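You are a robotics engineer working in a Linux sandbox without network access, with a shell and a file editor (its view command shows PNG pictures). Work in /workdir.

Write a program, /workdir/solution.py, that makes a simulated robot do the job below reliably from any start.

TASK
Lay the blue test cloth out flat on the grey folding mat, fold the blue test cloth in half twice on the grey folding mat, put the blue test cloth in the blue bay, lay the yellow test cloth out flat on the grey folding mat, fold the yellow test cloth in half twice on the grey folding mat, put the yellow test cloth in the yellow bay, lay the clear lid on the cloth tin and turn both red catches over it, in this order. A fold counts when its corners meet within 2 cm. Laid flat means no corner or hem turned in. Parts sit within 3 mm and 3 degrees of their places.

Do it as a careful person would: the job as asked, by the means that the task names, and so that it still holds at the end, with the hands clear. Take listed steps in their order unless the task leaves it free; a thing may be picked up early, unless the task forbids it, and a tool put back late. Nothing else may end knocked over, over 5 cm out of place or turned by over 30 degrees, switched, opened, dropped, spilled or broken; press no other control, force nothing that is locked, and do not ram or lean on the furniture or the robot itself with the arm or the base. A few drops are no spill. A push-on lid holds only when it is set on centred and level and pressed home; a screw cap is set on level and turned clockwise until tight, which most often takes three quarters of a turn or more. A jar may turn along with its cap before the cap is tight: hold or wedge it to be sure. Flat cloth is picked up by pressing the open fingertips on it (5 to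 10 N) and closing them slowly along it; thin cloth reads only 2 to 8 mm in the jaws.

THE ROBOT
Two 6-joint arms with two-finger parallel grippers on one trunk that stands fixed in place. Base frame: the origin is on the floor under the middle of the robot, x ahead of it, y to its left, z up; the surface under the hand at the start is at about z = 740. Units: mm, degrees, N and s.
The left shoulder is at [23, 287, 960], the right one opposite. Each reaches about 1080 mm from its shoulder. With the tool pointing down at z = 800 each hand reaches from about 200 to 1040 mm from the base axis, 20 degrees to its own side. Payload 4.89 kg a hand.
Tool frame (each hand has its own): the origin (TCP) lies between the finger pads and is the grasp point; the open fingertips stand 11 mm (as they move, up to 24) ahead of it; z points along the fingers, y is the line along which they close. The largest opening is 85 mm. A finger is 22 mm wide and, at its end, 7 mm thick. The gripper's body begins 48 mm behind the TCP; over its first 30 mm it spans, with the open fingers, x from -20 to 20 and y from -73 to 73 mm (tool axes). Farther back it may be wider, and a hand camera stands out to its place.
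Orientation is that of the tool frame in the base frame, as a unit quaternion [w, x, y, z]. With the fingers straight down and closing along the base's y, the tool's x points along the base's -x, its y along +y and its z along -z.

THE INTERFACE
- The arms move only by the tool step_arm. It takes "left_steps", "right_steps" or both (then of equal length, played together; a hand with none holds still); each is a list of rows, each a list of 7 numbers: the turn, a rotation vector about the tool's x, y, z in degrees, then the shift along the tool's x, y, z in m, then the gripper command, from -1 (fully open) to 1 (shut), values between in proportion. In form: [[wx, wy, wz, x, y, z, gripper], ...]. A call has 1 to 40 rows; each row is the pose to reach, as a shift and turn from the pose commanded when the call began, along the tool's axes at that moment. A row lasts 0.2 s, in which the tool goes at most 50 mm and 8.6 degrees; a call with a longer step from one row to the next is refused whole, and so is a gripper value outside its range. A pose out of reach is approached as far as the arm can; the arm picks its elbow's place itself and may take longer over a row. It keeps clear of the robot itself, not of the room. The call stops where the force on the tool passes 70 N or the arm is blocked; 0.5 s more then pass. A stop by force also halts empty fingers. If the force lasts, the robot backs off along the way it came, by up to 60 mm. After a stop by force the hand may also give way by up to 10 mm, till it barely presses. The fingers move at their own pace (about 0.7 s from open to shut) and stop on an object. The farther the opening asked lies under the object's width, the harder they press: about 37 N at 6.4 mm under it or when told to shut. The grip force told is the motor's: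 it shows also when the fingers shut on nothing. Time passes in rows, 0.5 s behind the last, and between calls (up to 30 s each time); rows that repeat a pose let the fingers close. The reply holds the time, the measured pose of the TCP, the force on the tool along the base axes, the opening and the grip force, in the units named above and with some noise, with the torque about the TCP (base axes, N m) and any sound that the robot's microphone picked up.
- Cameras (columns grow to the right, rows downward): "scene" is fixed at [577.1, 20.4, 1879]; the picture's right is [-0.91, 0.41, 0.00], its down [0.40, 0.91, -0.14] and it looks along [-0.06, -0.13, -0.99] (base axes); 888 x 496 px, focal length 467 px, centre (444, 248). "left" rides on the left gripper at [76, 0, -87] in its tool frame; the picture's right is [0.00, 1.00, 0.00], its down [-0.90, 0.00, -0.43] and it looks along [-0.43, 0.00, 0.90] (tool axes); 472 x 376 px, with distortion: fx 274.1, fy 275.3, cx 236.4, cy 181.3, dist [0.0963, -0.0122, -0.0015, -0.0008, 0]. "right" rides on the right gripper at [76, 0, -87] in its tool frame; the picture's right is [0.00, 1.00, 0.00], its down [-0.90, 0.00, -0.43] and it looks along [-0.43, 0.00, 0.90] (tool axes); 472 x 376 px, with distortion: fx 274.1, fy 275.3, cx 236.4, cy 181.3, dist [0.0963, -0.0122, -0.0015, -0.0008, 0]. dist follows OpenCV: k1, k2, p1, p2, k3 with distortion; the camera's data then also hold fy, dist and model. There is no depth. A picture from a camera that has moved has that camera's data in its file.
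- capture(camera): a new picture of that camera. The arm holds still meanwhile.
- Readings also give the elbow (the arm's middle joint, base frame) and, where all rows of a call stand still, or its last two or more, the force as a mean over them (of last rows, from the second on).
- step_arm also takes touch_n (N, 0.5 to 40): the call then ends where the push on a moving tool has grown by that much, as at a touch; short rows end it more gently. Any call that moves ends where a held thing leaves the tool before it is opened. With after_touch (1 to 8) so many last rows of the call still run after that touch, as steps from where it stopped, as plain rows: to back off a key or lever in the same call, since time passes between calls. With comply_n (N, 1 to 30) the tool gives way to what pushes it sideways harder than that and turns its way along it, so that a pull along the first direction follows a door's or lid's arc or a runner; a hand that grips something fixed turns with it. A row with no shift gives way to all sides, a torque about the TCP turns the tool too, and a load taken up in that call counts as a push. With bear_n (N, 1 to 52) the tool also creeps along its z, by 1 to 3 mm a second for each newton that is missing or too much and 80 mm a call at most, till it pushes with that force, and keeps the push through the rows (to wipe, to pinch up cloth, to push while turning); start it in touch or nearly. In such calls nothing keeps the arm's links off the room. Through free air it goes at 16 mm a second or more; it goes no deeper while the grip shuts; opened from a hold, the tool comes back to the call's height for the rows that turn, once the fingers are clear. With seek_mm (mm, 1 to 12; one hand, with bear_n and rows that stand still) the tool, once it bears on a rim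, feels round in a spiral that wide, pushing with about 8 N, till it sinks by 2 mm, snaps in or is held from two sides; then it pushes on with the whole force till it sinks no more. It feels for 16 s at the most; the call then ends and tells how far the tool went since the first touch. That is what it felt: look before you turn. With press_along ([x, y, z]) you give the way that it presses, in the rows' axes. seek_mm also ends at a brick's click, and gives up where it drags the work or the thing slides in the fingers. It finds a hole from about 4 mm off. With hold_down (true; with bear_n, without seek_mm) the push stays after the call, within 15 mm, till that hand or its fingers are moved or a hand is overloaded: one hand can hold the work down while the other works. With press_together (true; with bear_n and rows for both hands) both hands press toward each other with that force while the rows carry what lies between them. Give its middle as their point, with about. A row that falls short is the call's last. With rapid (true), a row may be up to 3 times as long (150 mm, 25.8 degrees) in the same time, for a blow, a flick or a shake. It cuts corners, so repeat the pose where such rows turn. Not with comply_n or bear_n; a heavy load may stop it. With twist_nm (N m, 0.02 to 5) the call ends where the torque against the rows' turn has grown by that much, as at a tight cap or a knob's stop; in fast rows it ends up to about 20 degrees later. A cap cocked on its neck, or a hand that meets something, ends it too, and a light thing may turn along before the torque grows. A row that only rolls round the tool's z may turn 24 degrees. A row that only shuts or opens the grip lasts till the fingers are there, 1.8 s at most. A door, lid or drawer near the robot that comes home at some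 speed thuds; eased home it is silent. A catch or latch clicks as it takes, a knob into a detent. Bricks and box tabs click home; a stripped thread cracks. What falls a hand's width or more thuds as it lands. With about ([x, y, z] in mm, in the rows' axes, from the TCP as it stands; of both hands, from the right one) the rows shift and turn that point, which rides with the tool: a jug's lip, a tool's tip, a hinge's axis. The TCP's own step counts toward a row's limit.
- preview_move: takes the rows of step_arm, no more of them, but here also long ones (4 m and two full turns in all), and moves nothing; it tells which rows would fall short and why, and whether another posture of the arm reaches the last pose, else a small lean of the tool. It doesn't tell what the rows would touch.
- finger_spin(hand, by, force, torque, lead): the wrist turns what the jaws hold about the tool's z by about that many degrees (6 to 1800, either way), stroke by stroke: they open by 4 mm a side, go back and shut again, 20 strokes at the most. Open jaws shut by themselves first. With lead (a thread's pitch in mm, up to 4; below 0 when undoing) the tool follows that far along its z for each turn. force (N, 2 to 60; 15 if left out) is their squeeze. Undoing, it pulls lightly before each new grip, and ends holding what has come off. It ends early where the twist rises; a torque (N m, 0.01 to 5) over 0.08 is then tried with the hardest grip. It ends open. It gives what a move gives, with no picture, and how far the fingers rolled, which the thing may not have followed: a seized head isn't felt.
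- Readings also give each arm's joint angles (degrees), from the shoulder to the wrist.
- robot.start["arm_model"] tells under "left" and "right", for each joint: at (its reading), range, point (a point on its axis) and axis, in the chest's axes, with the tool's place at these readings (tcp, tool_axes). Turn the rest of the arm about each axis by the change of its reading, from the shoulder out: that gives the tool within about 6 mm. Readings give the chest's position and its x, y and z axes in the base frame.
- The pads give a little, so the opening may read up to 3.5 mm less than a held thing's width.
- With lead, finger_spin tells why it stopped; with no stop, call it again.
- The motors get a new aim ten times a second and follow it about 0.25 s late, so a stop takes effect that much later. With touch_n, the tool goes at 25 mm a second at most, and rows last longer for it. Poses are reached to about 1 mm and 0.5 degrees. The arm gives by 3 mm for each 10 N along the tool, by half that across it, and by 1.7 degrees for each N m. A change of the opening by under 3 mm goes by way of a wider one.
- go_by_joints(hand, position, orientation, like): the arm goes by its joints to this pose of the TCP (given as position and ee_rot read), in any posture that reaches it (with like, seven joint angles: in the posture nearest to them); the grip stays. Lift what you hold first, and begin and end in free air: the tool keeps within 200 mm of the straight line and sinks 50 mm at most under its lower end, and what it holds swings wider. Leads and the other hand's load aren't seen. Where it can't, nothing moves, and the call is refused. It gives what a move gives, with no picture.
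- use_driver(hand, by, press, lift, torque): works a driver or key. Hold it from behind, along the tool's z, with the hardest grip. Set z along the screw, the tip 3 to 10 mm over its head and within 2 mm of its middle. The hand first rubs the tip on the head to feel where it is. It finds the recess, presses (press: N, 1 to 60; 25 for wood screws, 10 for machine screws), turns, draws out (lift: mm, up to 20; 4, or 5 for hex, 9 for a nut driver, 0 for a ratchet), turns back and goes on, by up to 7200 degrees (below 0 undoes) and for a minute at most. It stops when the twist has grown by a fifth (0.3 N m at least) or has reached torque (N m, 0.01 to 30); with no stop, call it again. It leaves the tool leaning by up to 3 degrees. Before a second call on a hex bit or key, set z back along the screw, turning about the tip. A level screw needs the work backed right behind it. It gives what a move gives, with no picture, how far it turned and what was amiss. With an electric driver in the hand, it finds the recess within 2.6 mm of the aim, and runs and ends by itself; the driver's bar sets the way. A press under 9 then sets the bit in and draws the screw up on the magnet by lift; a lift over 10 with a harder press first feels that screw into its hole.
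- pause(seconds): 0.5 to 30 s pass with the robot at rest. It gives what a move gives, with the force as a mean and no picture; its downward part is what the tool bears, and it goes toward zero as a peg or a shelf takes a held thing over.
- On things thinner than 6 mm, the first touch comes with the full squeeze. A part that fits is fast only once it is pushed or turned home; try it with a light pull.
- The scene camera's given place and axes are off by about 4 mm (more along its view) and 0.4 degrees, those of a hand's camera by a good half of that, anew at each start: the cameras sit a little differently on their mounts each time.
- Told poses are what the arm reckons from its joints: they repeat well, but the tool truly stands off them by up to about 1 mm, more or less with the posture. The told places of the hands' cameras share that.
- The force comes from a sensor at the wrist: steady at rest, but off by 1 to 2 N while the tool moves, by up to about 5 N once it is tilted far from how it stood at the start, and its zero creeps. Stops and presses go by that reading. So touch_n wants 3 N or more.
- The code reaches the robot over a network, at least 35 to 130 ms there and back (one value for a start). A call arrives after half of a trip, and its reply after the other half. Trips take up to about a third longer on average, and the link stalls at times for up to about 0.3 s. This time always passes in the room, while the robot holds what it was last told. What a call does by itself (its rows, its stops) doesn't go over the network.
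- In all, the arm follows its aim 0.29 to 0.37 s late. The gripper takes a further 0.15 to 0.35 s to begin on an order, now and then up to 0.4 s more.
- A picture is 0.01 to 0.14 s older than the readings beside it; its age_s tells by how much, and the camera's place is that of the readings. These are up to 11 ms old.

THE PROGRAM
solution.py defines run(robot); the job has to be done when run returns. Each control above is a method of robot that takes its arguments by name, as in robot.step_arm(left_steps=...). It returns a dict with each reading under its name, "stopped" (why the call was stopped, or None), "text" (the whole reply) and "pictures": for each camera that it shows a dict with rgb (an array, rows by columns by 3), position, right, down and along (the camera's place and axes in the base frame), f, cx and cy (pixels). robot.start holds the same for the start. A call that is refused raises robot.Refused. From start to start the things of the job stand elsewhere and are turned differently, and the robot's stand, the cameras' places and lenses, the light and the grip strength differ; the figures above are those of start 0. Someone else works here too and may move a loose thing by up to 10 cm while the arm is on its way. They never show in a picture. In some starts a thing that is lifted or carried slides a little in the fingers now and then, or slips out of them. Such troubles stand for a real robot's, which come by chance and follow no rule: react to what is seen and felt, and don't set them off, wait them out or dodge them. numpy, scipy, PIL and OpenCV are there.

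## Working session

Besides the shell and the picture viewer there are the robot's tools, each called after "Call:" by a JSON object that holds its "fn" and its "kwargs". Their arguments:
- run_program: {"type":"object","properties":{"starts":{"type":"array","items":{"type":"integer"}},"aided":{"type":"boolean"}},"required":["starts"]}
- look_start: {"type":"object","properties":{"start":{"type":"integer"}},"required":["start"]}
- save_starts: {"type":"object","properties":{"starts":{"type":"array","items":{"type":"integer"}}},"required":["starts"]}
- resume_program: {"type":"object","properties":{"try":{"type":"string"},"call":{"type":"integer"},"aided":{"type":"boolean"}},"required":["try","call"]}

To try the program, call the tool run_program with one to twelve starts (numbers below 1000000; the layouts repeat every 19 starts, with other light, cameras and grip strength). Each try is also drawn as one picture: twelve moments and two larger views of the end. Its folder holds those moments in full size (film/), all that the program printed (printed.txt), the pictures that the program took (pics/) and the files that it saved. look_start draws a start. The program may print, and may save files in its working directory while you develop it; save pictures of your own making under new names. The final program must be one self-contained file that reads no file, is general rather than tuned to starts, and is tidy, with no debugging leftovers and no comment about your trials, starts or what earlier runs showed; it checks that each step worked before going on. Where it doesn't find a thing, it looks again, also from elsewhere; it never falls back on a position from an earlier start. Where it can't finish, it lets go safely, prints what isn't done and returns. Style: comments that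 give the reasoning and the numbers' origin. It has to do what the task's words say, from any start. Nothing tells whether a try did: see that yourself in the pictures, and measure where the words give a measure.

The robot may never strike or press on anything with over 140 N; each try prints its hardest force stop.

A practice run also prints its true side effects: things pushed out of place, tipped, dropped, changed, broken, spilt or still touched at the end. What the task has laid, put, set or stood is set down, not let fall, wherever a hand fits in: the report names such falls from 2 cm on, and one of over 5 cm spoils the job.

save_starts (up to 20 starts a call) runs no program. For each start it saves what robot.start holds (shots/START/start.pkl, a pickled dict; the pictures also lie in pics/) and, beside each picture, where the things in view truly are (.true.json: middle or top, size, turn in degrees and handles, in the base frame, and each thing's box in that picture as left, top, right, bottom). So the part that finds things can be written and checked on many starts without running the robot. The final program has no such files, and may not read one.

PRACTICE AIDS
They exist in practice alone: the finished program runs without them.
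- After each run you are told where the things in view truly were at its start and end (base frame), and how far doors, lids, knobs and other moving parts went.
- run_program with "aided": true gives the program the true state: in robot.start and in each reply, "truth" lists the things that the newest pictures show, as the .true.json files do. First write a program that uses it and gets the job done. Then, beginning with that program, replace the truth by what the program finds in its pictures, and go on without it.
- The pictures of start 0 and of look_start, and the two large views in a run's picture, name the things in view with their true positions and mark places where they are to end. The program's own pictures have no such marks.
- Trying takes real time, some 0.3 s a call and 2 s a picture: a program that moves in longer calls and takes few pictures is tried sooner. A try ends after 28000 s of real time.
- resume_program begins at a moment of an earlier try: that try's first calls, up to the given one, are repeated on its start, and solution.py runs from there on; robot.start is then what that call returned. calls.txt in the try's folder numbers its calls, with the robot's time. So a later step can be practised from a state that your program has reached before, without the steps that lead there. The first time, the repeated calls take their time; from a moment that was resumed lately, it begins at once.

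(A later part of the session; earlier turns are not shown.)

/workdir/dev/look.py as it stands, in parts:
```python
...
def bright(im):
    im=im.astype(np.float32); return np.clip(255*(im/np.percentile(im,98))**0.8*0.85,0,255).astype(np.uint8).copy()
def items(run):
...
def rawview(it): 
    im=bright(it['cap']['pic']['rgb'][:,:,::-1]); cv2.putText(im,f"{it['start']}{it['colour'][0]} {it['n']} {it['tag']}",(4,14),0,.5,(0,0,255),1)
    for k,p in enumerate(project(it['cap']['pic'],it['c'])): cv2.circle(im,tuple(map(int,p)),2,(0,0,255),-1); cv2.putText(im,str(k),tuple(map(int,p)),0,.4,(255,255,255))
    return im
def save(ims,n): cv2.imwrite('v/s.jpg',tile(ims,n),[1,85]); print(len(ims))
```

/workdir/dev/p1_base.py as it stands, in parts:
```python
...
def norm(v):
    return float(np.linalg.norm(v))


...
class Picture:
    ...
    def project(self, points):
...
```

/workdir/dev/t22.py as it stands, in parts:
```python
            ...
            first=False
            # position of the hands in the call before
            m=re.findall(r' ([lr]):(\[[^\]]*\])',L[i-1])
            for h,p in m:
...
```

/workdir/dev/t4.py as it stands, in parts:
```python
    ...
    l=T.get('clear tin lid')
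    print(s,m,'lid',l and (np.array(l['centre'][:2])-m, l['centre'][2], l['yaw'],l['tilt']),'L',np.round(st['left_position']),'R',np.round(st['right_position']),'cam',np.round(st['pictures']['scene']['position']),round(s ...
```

Call:
{"fn": "run_program", "kwargs": {"starts": [0,1,2,3,5,7,8,9,11,12,14,16], "aided": true}}

```text
start 0: the program ran to its end; ended at 596 s after 258 calls; force stops 0; side effects: none; picture: runs/053_start0/film.png
truly, at the start (base frame, mm): blue test cloth middle [859.0, 57.0, 754.0], its own corners [[763.0, 61.0, 741.0], [733.0, 14.0, 741.0], [908.0, -65.0, 764.0], [946.0, 132.0, 745.0]], 40% lying open; grey folding mat top [545.0, -82.0, 742.0], turned -90.0 degrees; blue bay top [500.0, -442.0, 744.0], turned -90.0 degrees; yellow test cloth middle [867.0, -191.0, 761.0], its own corners [[837.0, -119.0, 756.0], [829.0, -224.0, 741.0], [920.0, -296.0, 741.0], [948.0, -167.0, 741.0]], 27% lying open; yellow bay top [680.0, -442.0, 744.0], turned -90.0 degrees; clear tin lid middle [659.0, 292.0, 757.0], turned 89.0 degrees; front turn catch middle [398.0, -438.0, 800.0], turned to -0.0 degrees (shut 0.0, open 90.0); cloth tin middle [590.0, -442.0, 765.0], turned -90.0 degrees; back turn catch middle [782.0, -438.0, 800.0], turned to 0.0 degrees (shut 0.0, open 90.0)
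truly, at the end (base frame, mm): blue test cloth middle [493.0, -440.0, 748.0], its own corners [[547.0, -372.0, 746.0], [558.0, -374.0, 751.0], [558.0, -377.0, 751.0], [548.0, -375.0, 755.0]], 26% lying open; grey folding mat top [545.0, -82.0, 742.0], turned -90.0 degrees; blue bay top [500.0, -442.0, 744.0], turned -90.0 degrees; yellow test cloth middle [685.0, -449.0, 755.0], its own corners [[640.0, -388.0, 745.0], [601.0, -407.0, 760.0], [599.0, -410.0, 746.0], [680.0, -379.0, 752.0]], 27% lying open; yellow bay top [680.0, -442.0, 744.0], turned -90.0 degrees; clear tin lid middle [659.0, 292.0, 757.0], turned 89.0 degrees; cloth tin middle [590.0, -442.0, 765.0], turned -90.0 degrees; front turn catch middle [398.0, -438.0, 800.0], turned to 0.0 degrees (shut 0.0, open 90.0); back turn catch middle [782.0, -438.0, 800.0], turned to 0.0 degrees (shut 0.0, open 90.0)
truly, parts that move: front turn catch turns from 0 (shut) to 90 (open) degrees: -0 at the start, -0 to -0 on the way, 0 at the end; back turn catch turns from 0 (shut) to 90 (open) degrees: 0 at the start, 0 to 0 on the way, 0 at the end

start 1: the program ran to its end; ended at 392 s after 170 calls; force stops 0; side effects: none; picture: runs/053_start1/film.png
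truly, at the start (base frame, mm): blue test cloth middle [909.0, 57.0, 754.0], its own corners [[813.0, 61.0, 741.0], [783.0, 14.0, 741.0], [958.0, -65.0, 764.0], [996.0, 132.0, 745.0]], 40% lying open; grey folding mat top [595.0, -82.0, 742.0], turned -90.0 degrees; blue bay top [550.0, -442.0, 744.0], turned -90.0 degrees; yellow test cloth middle [966.0, -205.0, 757.0], its own corners [[936.0, -159.0, 740.0], [907.0, -245.0, 762.0], [1050.0, -291.0, 741.0], [1028.0, -160.0, 741.0]], 27% lying open; yellow bay top [730.0, -442.0, 744.0], turned -90.0 degrees; clear tin lid middle [609.0, 211.0, 759.0], turned -13.0 degrees; cloth tin middle [640.0, -442.0, 765.0], turned -90.0 degrees; back turn catch middle [832.0, -438.0, 800.0], turned to 0.0 degrees (shut 0.0, open 90.0); front turn catch middle [448.0, -438.0, 800.0], turned to -0.0 degrees (shut 0.0, open 90.0)
truly, at the end (base frame, mm): blue test cloth middle [546.0, -450.0, 756.0], its own corners [[546.0, -377.0, 745.0], [638.0, -434.0, 751.0], [627.0, -397.0, 765.0], [594.0, -419.0, 767.0]], 24% lying open; grey folding mat top [595.0, -82.0, 742.0], turned -90.0 degrees; blue bay top [550.0, -442.0, 744.0], turned -90.0 degrees; yellow test cloth middle [687.0, -358.0, 781.0], its own corners [[722.0, -296.0, 743.0], [635.0, -305.0, 743.0], [678.0, -287.0, 743.0], [715.0, -298.0, 750.0]], 22% lying open; yellow bay top [730.0, -442.0, 744.0], turned -90.0 degrees; clear tin lid middle [600.0, 282.0, 757.0], turned -90.0 degrees; cloth tin middle [640.0, -442.0, 765.0], turned -90.0 degrees; back turn catch middle [832.0, -438.0, 800.0], turned to 0.0 degrees (shut 0.0, open 90.0); front turn catch middle [448.0, -438.0, 800.0], turned to 0.0 degrees (shut 0.0, open 90.0)
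truly, parts that move: back turn catch turns from 0 (shut) to 90 (open) degrees: 0 at the start, 0 to 0 on the way, 0 at the end; front turn catch turns from 0 (shut) to 90 (open) degrees: -0 at the start, -0 to -0 on the way, 0 at the end

start 2: the program ran to its end; ended at 511 s after 214 calls; force stops 0; side effects: none; picture: runs/053_start2/film.png
truly, at the start (base frame, mm): blue test cloth middle [853.0, -5.0, 757.0], its own corners [[763.0, 23.0, 741.0], [775.0, -55.0, 741.0], [885.0, -102.0, 741.0], [982.0, 28.0, 745.0]], 34% lying open; grey folding mat top [495.0, -132.0, 742.0], turned -90.0 degrees; blue bay top [450.0, -492.0, 744.0], turned -90.0 degrees; yellow test cloth middle [783.0, -250.0, 758.0], its own corners [[771.0, -199.0, 740.0], [716.0, -281.0, 741.0], [828.0, -365.0, 741.0], [863.0, -224.0, 741.0]], 28% lying open; yellow bay top [630.0, -492.0, 744.0], turned -90.0 degrees; clear tin lid middle [539.0, 127.0, 759.0], turned 171.0 degrees; back turn catch middle [732.0, -488.0, 800.0], turned to 0.0 degrees (shut 0.0, open 90.0); cloth tin middle [540.0, -492.0, 765.0], turned -90.0 degrees; front turn catch middle [348.0, -488.0, 800.0], turned to -0.0 degrees (shut 0.0, open 90.0)
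truly, at the end (base frame, mm): blue test cloth middle [461.0, -491.0, 748.0], its own corners [[404.0, -422.0, 750.0], [394.0, -431.0, 752.0], [393.0, -433.0, 745.0], [409.0, -419.0, 748.0]], 27% lying open; grey folding mat top [495.0, -132.0, 742.0], turned -90.0 degrees; blue bay top [450.0, -492.0, 744.0], turned -90.0 degrees; yellow test cloth middle [649.0, -492.0, 748.0], its own corners [[593.0, -427.0, 755.0], [590.0, -425.0, 745.0], [605.0, -414.0, 747.0], [607.0, -411.0, 746.0]], 26% lying open; yellow bay top [630.0, -492.0, 744.0], turned -90.0 degrees; clear tin lid middle [501.0, 232.0, 757.0], turned 90.0 degrees; cloth tin middle [540.0, -492.0, 765.0], turned -90.0 degrees; back turn catch middle [732.0, -488.0, 800.0], turned to 0.0 degrees (shut 0.0, open 90.0); front turn catch middle [348.0, -488.0, 800.0], turned to 0.0 degrees (shut 0.0, open 90.0)
truly, parts that move: back turn catch turns from 0 (shut) to 90 (open) degrees: 0 at the start, 0 to 0 on the way, 0 at the end; front turn catch turns from 0 (shut) to 90 (open) degrees: -0 at the start, -0 to -0 on the way, 0 at the end

start 3: the program ran to its end; ended at 518 s after 226 calls; force stops 0; side effects: none; picture: runs/053_start3/film.png
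truly, at the start (base frame, mm): blue test cloth middle [908.0, 16.0, 755.0], its own corners [[817.0, 43.0, 741.0], [861.0, -47.0, 741.0], [941.0, -73.0, 741.0], [1033.0, 86.0, 747.0]], 34% lying open; grey folding mat top [595.0, -132.0, 742.0], turned -90.0 degrees; blue bay top [550.0, -492.0, 744.0], turned -90.0 degrees; yellow test cloth middle [892.0, -235.0, 755.0], its own corners [[882.0, -181.0, 740.0], [814.0, -237.0, 752.0], [911.0, -353.0, 741.0], [977.0, -240.0, 741.0]], 28% lying open; yellow bay top [730.0, -492.0, 744.0], turned -90.0 degrees; clear tin lid middle [714.0, 235.0, 757.0], turned -88.0 degrees; front turn catch middle [448.0, -488.0, 800.0], turned to -0.0 degrees (shut 0.0, open 90.0); cloth tin middle [640.0, -492.0, 765.0], turned -90.0 degrees; back turn catch middle [832.0, -488.0, 800.0], turned to 0.0 degrees (shut 0.0, open 90.0)
truly, at the end (base frame, mm): blue test cloth middle [577.0, -485.0, 754.0], its own corners [[516.0, -419.0, 769.0], [521.0, -434.0, 756.0], [553.0, -427.0, 760.0], [527.0, -430.0, 763.0]], 24% lying open; grey folding mat top [595.0, -132.0, 742.0], turned -90.0 degrees; yellow test cloth middle [529.0, -71.0, 746.0], its own corners [[463.0, 92.0, 758.0], [684.0, -35.0, 743.0], [542.0, -253.0, 754.0], [552.0, -95.0, 749.0]], 67% lying open; yellow bay top [730.0, -492.0, 744.0], turned -90.0 degrees; clear tin lid middle [714.0, 235.0, 757.0], turned -88.0 degrees
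truly, parts that move: front turn catch turns from 0 (shut) to 90 (open) degrees: -0 at the start, -0 to -0 on the way, 0 at the end; back turn catch turns from 0 (shut) to 90 (open) degrees: 0 at the start, 0 to 0 on the way, 0 at the end

start 5: the program ran to its end; ended at 199 s after 91 calls; force stops 0; side effects: none; picture: runs/053_start5/film.png
truly, at the start (base frame, mm): blue test cloth middle [875.0, 34.0, 754.0], its own corners [[784.0, 32.0, 741.0], [775.0, -30.0, 741.0], [936.0, -93.0, 746.0], [994.0, 109.0, 748.0]], 40% lying open; grey folding mat top [545.0, -82.0, 742.0], turned -90.0 degrees; blue bay top [500.0, -442.0, 744.0], turned -90.0 degrees; yellow test cloth middle [836.0, -211.0, 755.0], its own corners [[810.0, -181.0, 741.0], [755.0, -236.0, 756.0], [874.0, -329.0, 741.0], [922.0, -182.0, 741.0]], 32% lying open; yellow bay top [680.0, -442.0, 744.0], turned -90.0 degrees; clear tin lid middle [616.0, 320.0, 757.0], turned -86.0 degrees; back turn catch middle [782.0, -438.0, 800.0], turned to 0.0 degrees (shut 0.0, open 90.0); cloth tin middle [590.0, -442.0, 765.0], turned -90.0 degrees; front turn catch middle [398.0, -438.0, 800.0], turned to -0.0 degrees (shut 0.0, open 90.0)
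truly, at the end (base frame, mm): blue test cloth middle [551.0, -71.0, 746.0], its own corners [[428.0, -183.0, 752.0], [676.0, -157.0, 745.0], [640.0, -109.0, 743.0], [468.0, 23.0, 747.0]], 66% lying open; grey folding mat top [545.0, -82.0, 742.0], turned -90.0 degrees; blue bay top [500.0, -442.0, 744.0], turned -90.0 degrees; yellow test cloth middle [836.0, -211.0, 755.0], its own corners [[810.0, -181.0, 741.0], [755.0, -236.0, 756.0], [874.0, -329.0, 741.0], [922.0, -182.0, 741.0]], 32% lying open; yellow bay top [680.0, -442.0, 744.0], turned -90.0 degrees; clear tin lid middle [616.0, 320.0, 757.0], turned -86.0 degrees
truly, parts that move: back turn catch turns from 0 (shut) to 90 (open) degrees: 0 at the start, 0 to 0 on the way, 0 at the end; front turn catch turns from 0 (shut) to 90 (open) degrees: -0 at the start, -0 to -0 on the way, -0 at the end

start 7: the program ran to its end; ended at 209 s after 93 calls; force stops 0; side effects: none; picture: runs/053_start7/film.png
truly, at the start (base frame, mm): blue test cloth middle [849.0, 50.0, 756.0], its own corners [[763.0, 72.0, 741.0], [780.0, 2.0, 741.0], [875.0, -48.0, 741.0], [972.0, 54.0, 747.0]], 31% lying open; grey folding mat top [495.0, -82.0, 742.0], turned -90.0 degrees; blue bay top [450.0, -442.0, 744.0], turned -90.0 degrees; yellow test cloth middle [864.0, -249.0, 758.0], its own corners [[855.0, -185.0, 740.0], [789.0, -264.0, 754.0], [903.0, -365.0, 741.0], [942.0, -220.0, 741.0]], 30% lying open; yellow bay top [630.0, -442.0, 744.0], turned -90.0 degrees; clear tin lid middle [509.0, 184.0, 759.0], turned -165.0 degrees; back turn catch middle [732.0, -438.0, 800.0], turned to 0.0 degrees (shut 0.0, open 90.0); cloth tin middle [540.0, -442.0, 765.0], turned -90.0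 degrees; front turn catch middle [348.0, -438.0, 800.0], turned to -0.0 degrees (shut 0.0, open 90.0)
truly, at the end (base frame, mm): blue test cloth middle [449.0, -50.0, 748.0], its own corners [[592.0, -103.0, 743.0], [490.0, 45.0, 744.0], [362.0, 58.0, 764.0], [373.0, -201.0, 743.0]], 68% lying open; grey folding mat top [495.0, -82.0, 742.0], turned -90.0 degrees; blue bay top [450.0, -442.0, 744.0], turned -90.0 degrees; yellow test cloth middle [864.0, -249.0, 758.0], its own corners [[855.0, -185.0, 740.0], [789.0, -264.0, 754.0], [903.0, -365.0, 741.0], [942.0, -220.0, 741.0]], 30% lying open; yellow bay top [630.0, -442.0, 744.0], turned -90.0 degrees; clear tin lid middle [498.0, 284.0, 757.0], turned -90.0 degrees
truly, parts that move: back turn catch turns from 0 (shut) to 90 (open) degrees: 0 at the start, 0 to 0 on the way, 0 at the end; front turn catch turns from 0 (shut) to 90 (open) degrees: -0 at the start, -0 to -0 on the way, -0 at the end

start 8: the program ran to its end; ended at 219 s after 97 calls; force stops 2, the hardest at 70 N; side effects: none; picture: runs/053_start8/film.png
truly, at the start (base frame, mm): blue test cloth middle [822.0, 58.0, 754.0], its own corners [[733.0, 81.0, 741.0], [737.0, 16.0, 741.0], [808.0, -43.0, 741.0], [962.0, 76.0, 746.0]], 37% lying open; grey folding mat top [445.0, -82.0, 742.0], turned -90.0 degrees; blue bay top [400.0, -442.0, 744.0], turned -90.0 degrees; yellow test cloth middle [778.0, -223.0, 755.0], its own corners [[753.0, -172.0, 741.0], [705.0, -252.0, 755.0], [823.0, -334.0, 741.0], [899.0, -208.0, 741.0]], 33% lying open; yellow bay top [580.0, -442.0, 744.0], turned -90.0 degrees; clear tin lid middle [424.0, 197.0, 759.0], turned 175.0 degrees; back turn catch middle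 [682.0, -438.0, 800.0], turned to 0.0 degrees (shut 0.0, open 90.0); cloth tin middle [490.0, -442.0, 765.0], turned -90.0 degrees; front turn catch middle [298.0, -438.0, 800.0], turned to -0.0 degrees (shut 0.0, open 90.0)
truly, at the end (base frame, mm): blue test cloth middle [445.0, -78.0, 745.0], its own corners [[305.0, -196.0, 747.0], [526.0, -219.0, 743.0], [572.0, 47.0, 743.0], [335.0, 65.0, 743.0]], 87% lying open; grey folding mat top [445.0, -82.0, 742.0], turned -90.0 degrees; blue bay top [400.0, -442.0, 744.0], turned -90.0 degrees; yellow test cloth middle [778.0, -223.0, 755.0], its own corners [[753.0, -172.0, 741.0], [705.0, -252.0, 755.0], [823.0, -334.0, 741.0], [899.0, -208.0, 741.0]], 33% lying open; yellow bay top [580.0, -442.0, 744.0], turned -90.0 degrees; clear tin lid middle [451.0, 285.0, 757.0], turned 90.0 degrees
truly, parts that move: back turn catch turns from 0 (shut) to 90 (open) degrees: 0 at the start, 0 to 0 on the way, 0 at the end; front turn catch turns from 0 (shut) to 90 (open) degrees: -0 at the start, -0 to -0 on the way, -0 at the end

start 9: the program ran to its end; ended at 417 s after 176 calls; force stops 0; side effects: none; picture: runs/053_start9/film.png
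truly, at the start (base frame, mm): blue test cloth middle [772.0, -14.0, 756.0], its own corners [[679.0, 9.0, 741.0], [704.0, -57.0, 741.0], [792.0, -111.0, 741.0], [906.0, 26.0, 747.0]], 38% lying open; grey folding mat top [445.0, -132.0, 742.0], turned -90.0 degrees; blue bay top [400.0, -492.0, 744.0], turned -90.0 degrees; yellow test cloth middle [795.0, -276.0, 756.0], its own corners [[775.0, -221.0, 741.0], [724.0, -292.0, 762.0], [822.0, -392.0, 743.0], [876.0, -258.0, 741.0]], 30% lying open; yellow bay top [580.0, -492.0, 744.0], turned -90.0 degrees; clear tin lid middle [555.0, 242.0, 757.0], turned -89.0 degrees; back turn catch middle [682.0, -488.0, 800.0], turned to 0.0 degrees (shut 0.0, open 90.0); cloth tin middle [490.0, -492.0, 765.0], turned -90.0 degrees; front turn catch middle [298.0, -488.0, 800.0], turned to -0.0 degrees (shut 0.0, open 90.0)
truly, at the end (base frame, mm): blue test cloth middle [409.0, -485.0, 749.0], its own corners [[375.0, -404.0, 754.0], [359.0, -414.0, 748.0], [334.0, -423.0, 750.0], [333.0, -431.0, 749.0]], 27% lying open; grey folding mat top [445.0, -132.0, 742.0], turned -90.0 degrees; blue bay top [400.0, -492.0, 744.0], turned -90.0 degrees; yellow test cloth middle [581.0, -498.0, 747.0], its own corners [[520.0, -435.0, 745.0], [517.0, -444.0, 757.0], [511.0, -437.0, 753.0], [513.0, -435.0, 753.0]], 26% lying open; yellow bay top [580.0, -492.0, 744.0], turned -90.0 degrees; clear tin lid middle [555.0, 242.0, 757.0], turned -89.0 degrees; cloth tin middle [490.0, -492.0, 765.0], turned -90.0 degrees; back turn catch middle [682.0, -488.0, 800.0], turned to 0.0 degrees (shut 0.0, open 90.0); front turn catch middle [298.0, -488.0, 800.0], turned to 0.0 degrees (shut 0.0, open 90.0)
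truly, parts that move: back turn catch turns from 0 (shut) to 90 (open) degrees: 0 at the start, 0 to 0 on the way, 0 at the end; front turn catch turns from 0 (shut) to 90 (open) degrees: -0 at the start, -0 to -0 on the way, 0 at the end

start 11: the program ran to its end; ended at 451 s after 200 calls; force stops 0; side effects: none; picture: runs/053_start11/film.png
truly, at the start (base frame, mm): blue test cloth middle [909.0, 57.0, 754.0], its own corners [[813.0, 61.0, 741.0], [783.0, 14.0, 741.0], [958.0, -65.0, 764.0], [996.0, 132.0, 745.0]], 40% lying open; grey folding mat top [595.0, -82.0, 742.0], turned -90.0 degrees; blue bay top [550.0, -442.0, 744.0], turned -90.0 degrees; yellow test cloth middle [959.0, -198.0, 755.0], its own corners [[952.0, -151.0, 741.0], [881.0, -191.0, 759.0], [962.0, -324.0, 741.0], [1038.0, -199.0, 741.0]], 27% lying open; yellow bay top [730.0, -442.0, 744.0], turned -90.0 degrees; clear tin lid middle [708.0, 286.0, 757.0], turned 98.0 degrees; cloth tin middle [640.0, -442.0, 765.0], turned -90.0 degrees; front turn catch middle [448.0, -438.0, 800.0], turned to -0.0 degrees (shut 0.0, open 90.0); back turn catch middle [832.0, -438.0, 800.0], turned to 0.0 degrees (shut 0.0, open 90.0)
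truly, at the end (base frame, mm): blue test cloth middle [547.0, -438.0, 748.0], its own corners [[611.0, -371.0, 745.0], [612.0, -373.0, 745.0], [606.0, -378.0, 748.0], [593.0, -363.0, 745.0]], 27% lying open; grey folding mat top [595.0, -82.0, 742.0], turned -90.0 degrees; blue bay top [550.0, -442.0, 744.0], turned -90.0 degrees; yellow test cloth middle [568.0, -158.0, 751.0], its own corners [[582.0, -182.0, 743.0], [704.0, -189.0, 743.0], [505.0, -275.0, 759.0], [409.0, -78.0, 751.0]], 64% lying open; yellow bay top [730.0, -442.0, 744.0], turned -90.0 degrees; clear tin lid middle [708.0, 286.0, 757.0], turned 98.0 degrees; front turn catch middle [448.0, -438.0, 800.0], turned to 0.0 degrees (shut 0.0, open 90.0)
truly, parts that move: front turn catch turns from 0 (shut) to 90 (open) degrees: -0 at the start, -0 to -0 on the way, 0 at the end; back turn catch turns from 0 (shut) to 90 (open) degrees: 0 at the start, 0 to 0 on the way, 0 at the end

start 12: the program ran to its end; ended at 196 s after 103 calls; force stops 0; side effects: none; picture: runs/053_start12/film.png
truly, at the start (base frame, mm): blue test cloth middle [847.0, -9.0, 757.0], its own corners [[756.0, -13.0, 741.0], [760.0, -91.0, 741.0], [868.0, -118.0, 743.0], [964.0, 81.0, 743.0]], 40% lying open; grey folding mat top [495.0, -182.0, 742.0], turned -90.0 degrees; blue bay top [450.0, -542.0, 744.0], turned -90.0 degrees; yellow test cloth middle [796.0, -295.0, 756.0], its own corners [[789.0, -234.0, 740.0], [718.0, -294.0, 756.0], [820.0, -417.0, 741.0], [882.0, -293.0, 741.0]], 28% lying open; yellow bay top [630.0, -542.0, 744.0], turned -90.0 degrees; clear tin lid middle [527.0, 79.0, 759.0], turned 161.0 degrees; front turn catch middle [348.0, -538.0, 800.0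], turned to -0.0 degrees (shut 0.0, open 90.0); cloth tin middle [540.0, -542.0, 765.0], turned -90.0 degrees; back turn catch middle [732.0, -538.0, 800.0], turned to 0.0 degrees (shut 0.0, open 90.0)
truly, at the end (base frame, mm): blue test cloth middle [516.0, -164.0, 749.0], its own corners [[378.0, -171.0, 748.0], [621.0, -227.0, 743.0], [635.0, -83.0, 743.0], [416.0, -81.0, 776.0]], 58% lying open; grey folding mat top [495.0, -182.0, 742.0], turned -90.0 degrees; yellow test cloth middle [796.0, -295.0, 756.0], its own corners [[789.0, -234.0, 740.0], [718.0, -294.0, 756.0], [820.0, -417.0, 741.0], [882.0, -293.0, 741.0]], 28% lying open; yellow bay top [630.0, -542.0, 744.0], turned -90.0 degrees; clear tin lid middle [502.0, 183.0, 757.0], turned 90.0 degrees
truly, parts that move: front turn catch turns from 0 (shut) to 90 (open) degrees: -0 at the start, -0 to -0 on the way, -0 at the end; back turn catch turns from 0 (shut) to 90 (open) degrees: 0 at the start, 0 to 0 on the way, 0 at the end

start 14: the program ran to its end; ended at 222 s after 94 calls; force stops 0; side effects: none; picture: runs/053_start14/film.png
truly, at the start (base frame, mm): blue test cloth middle [809.0, 57.0, 754.0], its own corners [[713.0, 61.0, 741.0], [683.0, 14.0, 741.0], [858.0, -65.0, 764.0], [896.0, 132.0, 745.0]], 40% lying open; grey folding mat top [495.0, -82.0, 742.0], turned -90.0 degrees; blue bay top [450.0, -442.0, 744.0], turned -90.0 degrees; yellow test cloth middle [839.0, -202.0, 754.0], its own corners [[796.0, -133.0, 753.0], [770.0, -228.0, 748.0], [889.0, -316.0, 742.0], [905.0, -159.0, 741.0]], 32% lying open; yellow bay top [630.0, -442.0, 744.0], turned -90.0 degrees; clear tin lid middle [683.0, 293.0, 757.0], turned 90.0 degrees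; back turn catch middle [732.0, -438.0, 800.0], turned to 0.0 degrees (shut 0.0, open 90.0); cloth tin middle [540.0, -442.0, 765.0], turned -90.0 degrees; front turn catch middle [348.0, -438.0, 800.0], turned to -0.0 degrees (shut 0.0, open 90.0)
truly, at the end (base frame, mm): blue test cloth middle [442.0, -90.0, 754.0], its own corners [[387.0, -3.0, 763.0], [426.0, 6.0, 746.0], [375.0, -166.0, 744.0], [606.0, -117.0, 743.0]], 44% lying open; grey folding mat top [495.0, -82.0, 742.0], turned -90.0 degrees; blue bay top [450.0, -442.0, 744.0], turned -90.0 degrees; yellow test cloth middle [839.0, -202.0, 754.0], its own corners [[796.0, -133.0, 753.0], [770.0, -228.0, 748.0], [889.0, -316.0, 742.0], [905.0, -159.0, 741.0]], 32% lying open; yellow bay top [630.0, -442.0, 744.0], turned -90.0 degrees; clear tin lid middle [683.0, 293.0, 757.0], turned 90.0 degrees
truly, parts that move: back turn catch turns from 0 (shut) to 90 (open) degrees: 0 at the start, 0 to 0 on the way, 0 at the end; front turn catch turns from 0 (shut) to 90 (open) degrees: -0 at the start, -0 to -0 on the way, -0 at the end

start 16: the program ran to its end; ended at 200 s after 90 calls; force stops 0; side effects: none; picture: runs/053_start16/film.png
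truly, at the start (base frame, mm): blue test cloth middle [759.0, 31.0, 755.0], its own corners [[669.0, 41.0, 741.0], [680.0, -29.0, 741.0], [808.0, -88.0, 745.0], [884.0, 72.0, 747.0]], 35% lying open; grey folding mat top [445.0, -82.0, 742.0], turned -90.0 degrees; blue bay top [400.0, -442.0, 744.0], turned -90.0 degrees; yellow test cloth middle [781.0, -218.0, 757.0], its own corners [[761.0, -162.0, 741.0], [714.0, -238.0, 765.0], [810.0, -343.0, 741.0], [861.0, -201.0, 741.0]], 28% lying open; yellow bay top [580.0, -442.0, 744.0], turned -90.0 degrees; clear tin lid middle [545.0, 304.0, 757.0], turned -93.0 degrees; front turn catch middle [298.0, -438.0, 800.0], turned to -0.0 degrees (shut 0.0, open 90.0); cloth tin middle [490.0, -442.0, 765.0], turned -90.0 degrees; back turn catch middle [682.0, -438.0, 800.0], turned to 0.0 degrees (shut 0.0, open 90.0)
truly, at the end (base frame, mm): blue test cloth middle [380.0, -63.0, 748.0], its own corners [[527.0, -123.0, 743.0], [337.0, -225.0, 763.0], [423.0, 3.0, 756.0], [408.0, 79.0, 743.0]], 57% lying open; grey folding mat top [445.0, -82.0, 742.0], turned -90.0 degrees; blue bay top [400.0, -442.0, 744.0], turned -90.0 degrees; yellow test cloth middle [781.0, -218.0, 757.0], its own corners [[761.0, -162.0, 741.0], [714.0, -238.0, 765.0], [810.0, -343.0, 741.0], [861.0, -201.0, 741.0]], 28% lying open; yellow bay top [580.0, -442.0, 744.0], turned -90.0 degrees; clear tin lid middle [545.0, 304.0, 757.0], turned -93.0 degrees
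truly, parts that move: front turn catch turns from 0 (shut) to 90 (open) degrees: -0 at the start, -0 to -0 on the way, -0 at the end; back turn catch turns from 0 (shut) to 90 (open) degrees: 0 at the start, 0 to 0 on the way, 0 at the end
```

```bash
cd /workdir/dev; python3 an.py 053 style margin light back2 stow spin4
```

```text
0b n49 B>n!44 B>56 B>(slip)n!54 B>90 ~97 q27t-12>n!92 ~92 q27t0>97 ~100 
     z[1, 1, 1, 6] F1 4:4/2:5 P 3:4/2:5 #e4 fold2 11:12 bay 12:13 style=one margin=7 light=2 back2=8 stow=drag spin4=25
0y n40 B>(slip)n!40 B>66 h27t-12>(slip)n!60 B>93 ~98 q27t-12>n!88 q27t-12>91 ~96 
     z[1, 1, 4, 1] F1 15:15/21:21 #e6 fold2 76:76 press2 73:73 bay 87:87 style=one margin=10 light=3.5 back2=4 stow=hang spin4=25
1b 61 B>99 
     z[2, 3, 9, 15] F1 2:8/7:11 P 2:8/7:11 (slip)#e4 fold2 87:87 press2 89:92 bay 108:108 style=plough margin=10 light=2 back2=8 stow=drag spin4=25
1y n59 B>n!56 B>96 ~100 
     z[1, 1, 1, 1] F1 3:3/4:4 e3 fold2 79:79 press2 78:78 (slip)bay 87:87 style=two margin=7 light=2 back2=8 stow=drag spin4=25
2b n44 B>(slip)n52 B>(slip)n!48 B>95 ~100 
     z[1, 1, 1, 1] F1 16:18/6:6 P 16:17/6:6 e3 fold2 18:23 press2 17:22 bay 22:22 style=two margin=7 light=3.5 back2=4 stow=hang spin4=25
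2y n44 B>n#49 B>(slip)n!46 B>93 ~97 q27t0>(slip)n!94 ~97 
     z[13, 13, 1, 1] F1 2:8/5:5 e3 fold2 13:13 bay 22:23 style=two margin=7 light=2 back2=8 stow=drag spin4=25
3b 41 B>64 B>97 ~99 q27t-12>97 ~98 q27t0>98 ~96 q27t-12>95 ~98 q27t0>98 ~98 (slip)!
     z[1, 1, 1, 1] F1 254:254/230:230 
     z[1, 1, 1, 1] F1 9:9/9:9 P 9:9/9:9 #e4 fold2 21:21 bay 38:39 style=plough margin=10 light=3.5 back2=4 stow=hang spin4=25
3y n40 B>n!36 B>56 h27t0>n70 h27t0>n!62 B>(slip)!61 B>(slip)n67 
5b n40 B>(slip)n!37 B>36 B>n37 B>n!37 B>56 B>n66 
7b n46 B>n(reach)(reach)50 B>n!47 B>!48 B>n53 B>n74 B>n!68 
8b n43 B>n57 B>(stop)n!53 B>75 B>(stop)n!74 B>92 ~98 q27t0>(slip)n!87 
9b 54 B>85 h27t-12>95 ~96 q27t0>94 ~100 
     z[1, 2, 1, 12] F1 3:3/2:10 P 3:3/2:9 e10 fold2 22:22 bay 50:50 style=plough margin=10 light=2 back2=8 stow=hang spin4=25
9y 39 B>98 
     z[14, 6, 1, 17] F1 5:9/7:13 P 5:9/7:13 e4 fold2 17:19 press2 16:18 bay 10:15 style=plough margin=10 light=3.5 back2=8 stow=drag spin4=0
11b n50 B>n!47 h27t0>44 B>n80 h27t0>(slip)n!73 h27t0>95 ~99 
     z[1, 5, 1, 16] F1 4:10/4:4 #e4 fold2 20:20 bay 21:21 style=two margin=10 light=3.5 back2=4 stow=drag spin4=0
11y n47 B>n38 B>n65 B>n80 B>n!75 B>79 B>n(slip)64 
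12b n38 B>n41 B>n!37 B>60 B>n(reach)(reach)(reach)(reach)(reach)(reach)(slip)(reach)52 B>n!49 B>#(reach)(reach)(reach)(reach)(reach)(reach)(slip)58 
14b n51 B>(slip)n!47 B>78 B>n81 h27t0>n73 B>n49 B>n44 
16b n!33 41 B>n!38 B>38 B>n!36 B>(slip)49 h27t0>n57 
```

```bash
cd /workdir/dev; for s in 0 1 2 3 9 11; do echo == $s; grep -E "HEM|edge|TRUE (hover|drag|rock)" ../runs/053_start$s/log.txt | cut -c1-60 | awk '/TRUE/{printf "%s ", $2; next} {printf "%s ", $0} /edge/{print ""}'; done; python3 - <<'E'
from look import *
ims=[]; last={}
for it in items('053'):
    k=it['start']+it['colour'][0]
    if k in ('0y','1b','1y','0b','9b') and it['tag'] in ('hover','drag','rock','hang'): last[(k,it['tag'])]=it
for k in ('0y','1b','1y','0b','9b'):
    for t in ('hover','drag','rock','hang'):
        im=rawview(last[(k,t)])
        if t!='hang': im=cv2.resize(im[130:318,118:354],(472,376),interpolation=cv2.INTER_CUBIC); cv2.putText(im,k+' '+t,(4,14),0,.5,(0,0,255),1)
        ims.append(cv2.resize(im,None,fx=.85,fy=.85,interpolation=cv2.INTER_AREA))
save(ims,4)
E
```

```text
== 0
HEM [0.5, 1.0, 0.0, -0.5] hover HEM [0.5, 1.0, 1.5, 1.0] drag HEM [0.5, 1.0, 1.5, 1.0] drag rock GRIP 5.6 1.6 edge 4.1 
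HEM [0.5, 0.0, -0.5, -0.5] hover HEM [3.0, 1.5, 1.5, 2.0] drag HEM [3.0, 1.5, 1.5, 2.0] drag rock GRIP 2.0 8.5 edge 6.2 
== 1
HEM [-0.5, -0.5, -0.5, -0.5] hover HEM [0.5, 1.0, 1.0, 0.5] drag rock GRIP 14.8 11.6 edge 4.0 
HEM [0.0, -0.5, -0.5, -0.5] hover HEM [0.5, 1.0, 0.5, 0.5] drag rock GRIP 2.1 1.5 edge 2.8 
== 2
HEM [0.5, 0.0, 0.5, -0.5] hover HEM [1.0, 0.0, 0.0, 0.0] drag rock GRIP 2.5 1.6 edge 2.8 
HEM [-1.5, -1.5, -0.5, 0.0] hover HEM [0.0, 0.0, 0.5, 1.0] drag rock GRIP 2.8 1.6 edge 2.8 
== 3
HEM [0.5, 0.5, 0.0, 0.0] hover HEM [1.0, 0.5, 0.5, 0.0] drag rock GRIP 2.4 8.8 edge 4.0 
== 9
HEM [-1.0, -1.0, -1.0, -25.0] hover HEM [6.5, 6.0, 6.0, 6.5] drag HEM [6.5, 6.5, 6.5, 7.0] drag rock GRIP 3.2 1.4 edge 10.2 
HEM [-0.5, 0.0, 0.0, 0.5] hover HEM [1.0, 0.5, 0.5, 0.5] drag rock GRIP 2.5 2.2 edge 4.0 
== 11
HEM [0.5, 0.0, 0.0, -0.5] hover HEM [1.0, 0.5, 0.5, 0.0] drag rock GRIP 2.2 6.3 edge 4.0 
20
```

View /workdir/dev/v/s.jpg

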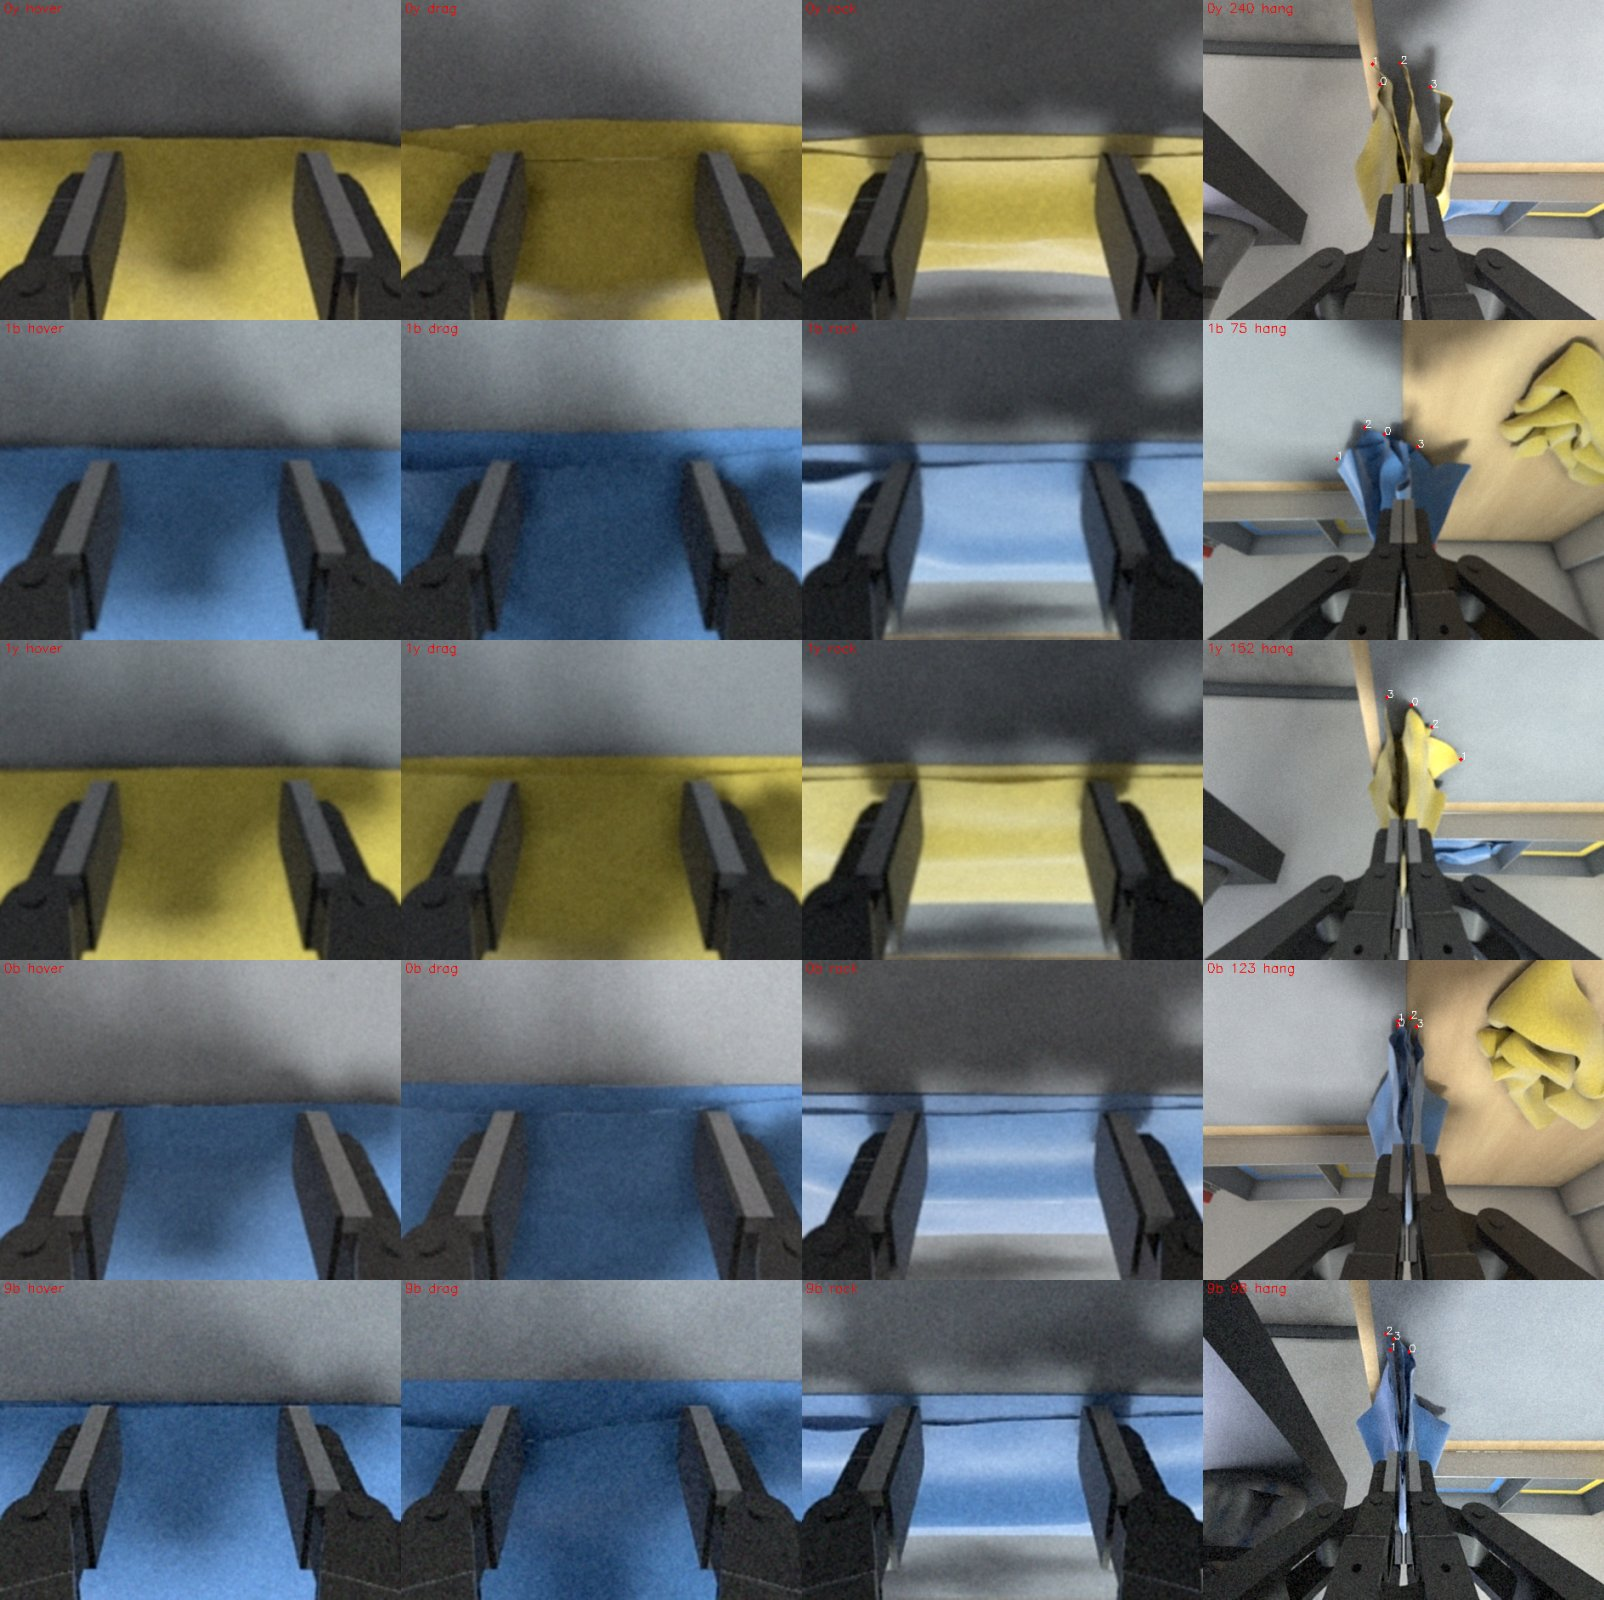

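```bash
cd /workdir/dev; cat > t23.py <<'E'
from look import *
import ast
from scipy.spatial.transform import Rotation
ims=[]
for it in items(sys.argv[1]):
    if it['tag']!='rock': continue
    c=it['cap']; st=c['state']; p=np.array(st['left_position']); w,x,y,z=st['left_ee_rot']; R=Rotation.from_quat([x,y,z,w]).as_matrix()
    g=st['left_finger_gap']; L=24.8-57.15*(1-np.sqrt(1-(g/114.3-.1)**2))
    m=[l for l in open(it['dir']+'/log.txt') if l.startswith('MOUNT')][0]; m=np.array(ast.literal_eval(re.findall(r'\[[^\]]*\]',m)[1]))
    pic=dict(c['pic']); told=np.array([pic['right'],pic['down'],pic['along']],float)
    pic['position']=np.array(pic['position'])+m[:3]@told; pic['right'],pic['down'],pic['along']=Rotation.from_rotvec(m[3:],degrees=True).as_matrix()@told
    E=[p+R@np.array([11,s*(g/2+d),L]) for s in (-1,1) for d in (0,7)]
    im=cv2.resize(bright(c['pic']['rgb'][:,:,::-1])[185:255,166:306],None,fx=3,fy=3,interpolation=cv2.INTER_CUBIC)
    for q in project(pic,np.array(E)): cv2.circle(im,(int((q[0]-166+.5)*3),int((q[1]-185+.5)*3)),2,(0,0,255),-1)
    for d in range(-12,13,4):
        P=np.mean(E,0); P[2]=744; out=R[:,0].copy(); out[2]=0; out/=np.linalg.norm(out)
        q=project(pic,P+d*out); cv2.line(im,(int((q[0]-166)*3)-(14 if d==0 else 6),int((q[1]-185+.5)*3)),(int((q[0]-166)*3)+6,int((q[1]-185+.5)*3)),(255,255,255))
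    cv2.putText(im,f"{it['start']}{it['colour'][0]} z={np.mean(E,0)[2]-742:.1f} F={st['left_ft_force'][2]}",(4,14),0,.5,(0,0,255),1); ims.append(im)
save(ims,4)
E
python3 t23.py 053; grep -B3 -A3 edge ../runs/053_start{1,0,3}/log.txt | grep step_arm | cut -c28-260
```

```text
[72 417s t=155.4] step_arm 5  r:[582.6, -157.0, 765.5] F[-1.6, -0.7, 5.6] T[-0.05, 0.06] g45.6/0.6
[73 431s t=157.8] step_arm 8  l:[584.7, -31.7, 769.7] F[-0.4, -1.0, 3.2] T[0.34, 0.06] g14.8/0.2 r:[582.9, -156.8, 768.4] F[0.5, 0.6, 0.9] T[-0.04, -0.08] g11.6/1.4 STOP stopped in row 4 (left hand): the held thing left the tool; the
[74 455s t=162.2] step_arm 18  l:[781.0, -136.2, 892.8] F[0.6, -1.3, 1.5] T[0.31, 0.07] g0.0/27.5 r:[780.6, -261.3, 896.1] F[-0.5, 0.0, -0.1] T[-0.01, -0.04] g1.5/33.7
[149 944s t=334.2] step_arm 5  r:[584.3, -156.9, 765.6] F[-1.2, -0.2, 5.3] T[0.0, 0.06] g45.2/0.8
[150 968s t=338.4] step_arm 8  l:[581.8, -29.9, 768.9] F[0.9, -0.6, 5.3] T[0.24, 0.12] g2.1/34.2 r:[584.5, -157.0, 767.8] F[-1.2, 0.3, 5.3] T[0.0, -0.01] g1.5/32.1
[151 991s t=342.6] step_arm 17  l:[436.0, -133.8, 894.1] F[0.9, -1.7, 2.2] T[0.44, 0.1] g1.5/33.8 r:[435.6, -261.8, 896.7] F[-0.1, -0.2, -0.4] T[0.02, 0.0] g1.5/32.6
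[120 731s t=254.8] step_arm 5  r:[533.2, -156.2, 765.1] F[0.2, -0.6, 3.1] T[-0.05, -0.04] g45.2/0.1
[121 794s t=268.2] step_arm 8  l:[534.9, -32.0, 769.4] F[-0.9, -0.3, 2.9] T[0.01, -0.06] g5.6/4.3 r:[533.3, -156.9, 767.7] F[0.3, 1.4, 1.2] T[-0.05, -0.01] g1.6/36.7
[122 822s t=272.6] step_arm 18  l:[729.6, -136.2, 892.3] F[-0.7, 0.0, -0.4] T[-0.05, -0.07] g2.9/37.2 r:[729.8, -258.9, 896.9] F[-0.3, 0.3, 0.4] T[-0.02, -0.04] g1.6/36.1
[237 1508s t=530.1] step_arm 5  r:[530.5, -155.9, 765.2] F[-1.6, 0.6, 5.6] T[-0.14, -0.08] g45.5/0.4
[238 1554s t=539.5] step_arm 8  l:[532.6, -33.8, 768.5] F[-0.9, 0.3, 0.5] T[-0.05, -0.09] g2.0/33.3 r:[531.1, -156.2, 767.7] F[0.3, 0.1, 2.6] T[-0.06, -0.17] g8.5/12.7
[239 1579s t=543.5] step_arm 16  l:[383.6, -136.1, 893.8] F[-0.6, -3.1, -0.2] T[-0.09, -0.05] g1.6/32.0 r:[384.6, -258.6, 896.6] F[-0.6, 3.4, 0.2] T[0.04, -0.07] g1.6/36.5
[143 882s t=309.5] step_arm 5  r:[577.5, -163.3, 765.7] F[0.1, 0.0, 4.7] T[-0.03, 0.05] g44.8/0.6
[144 923s t=318.5] step_arm 8  l:[589.2, -39.3, 768.6] F[-0.3, -0.7, -1.0] T[-0.15, -0.04] g2.4/32.7 r:[577.4, -163.2, 767.8] F[-1.4, 2.3, 6.4] T[0.02, 0.0] g8.8/9.6
[145 945s t=322.8] step_arm 18  l:[432.8, -183.2, 892.8] F[0.1, -1.3, -1.8] T[0.02, 0.0] g2.4/33.5 r:[433.2, -306.9, 896.3] F[-0.5, 0.3, 1.4] T[-0.03, -0.08] g2.0/25.9Traceback (most recent call last):
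  File "/workdir/dev/t23.py", line 7, in <module>
    c=it['cap']; st=c['state']; p=np.array(st['left_position']); w,x,y,z=st['left_ee_rot']; R=Rotation.from_quat([x,y,z,w]).as_matrix()
                                           ~~^^^^^^^^^^^^^^^^^
KeyError: 'left_position'
```

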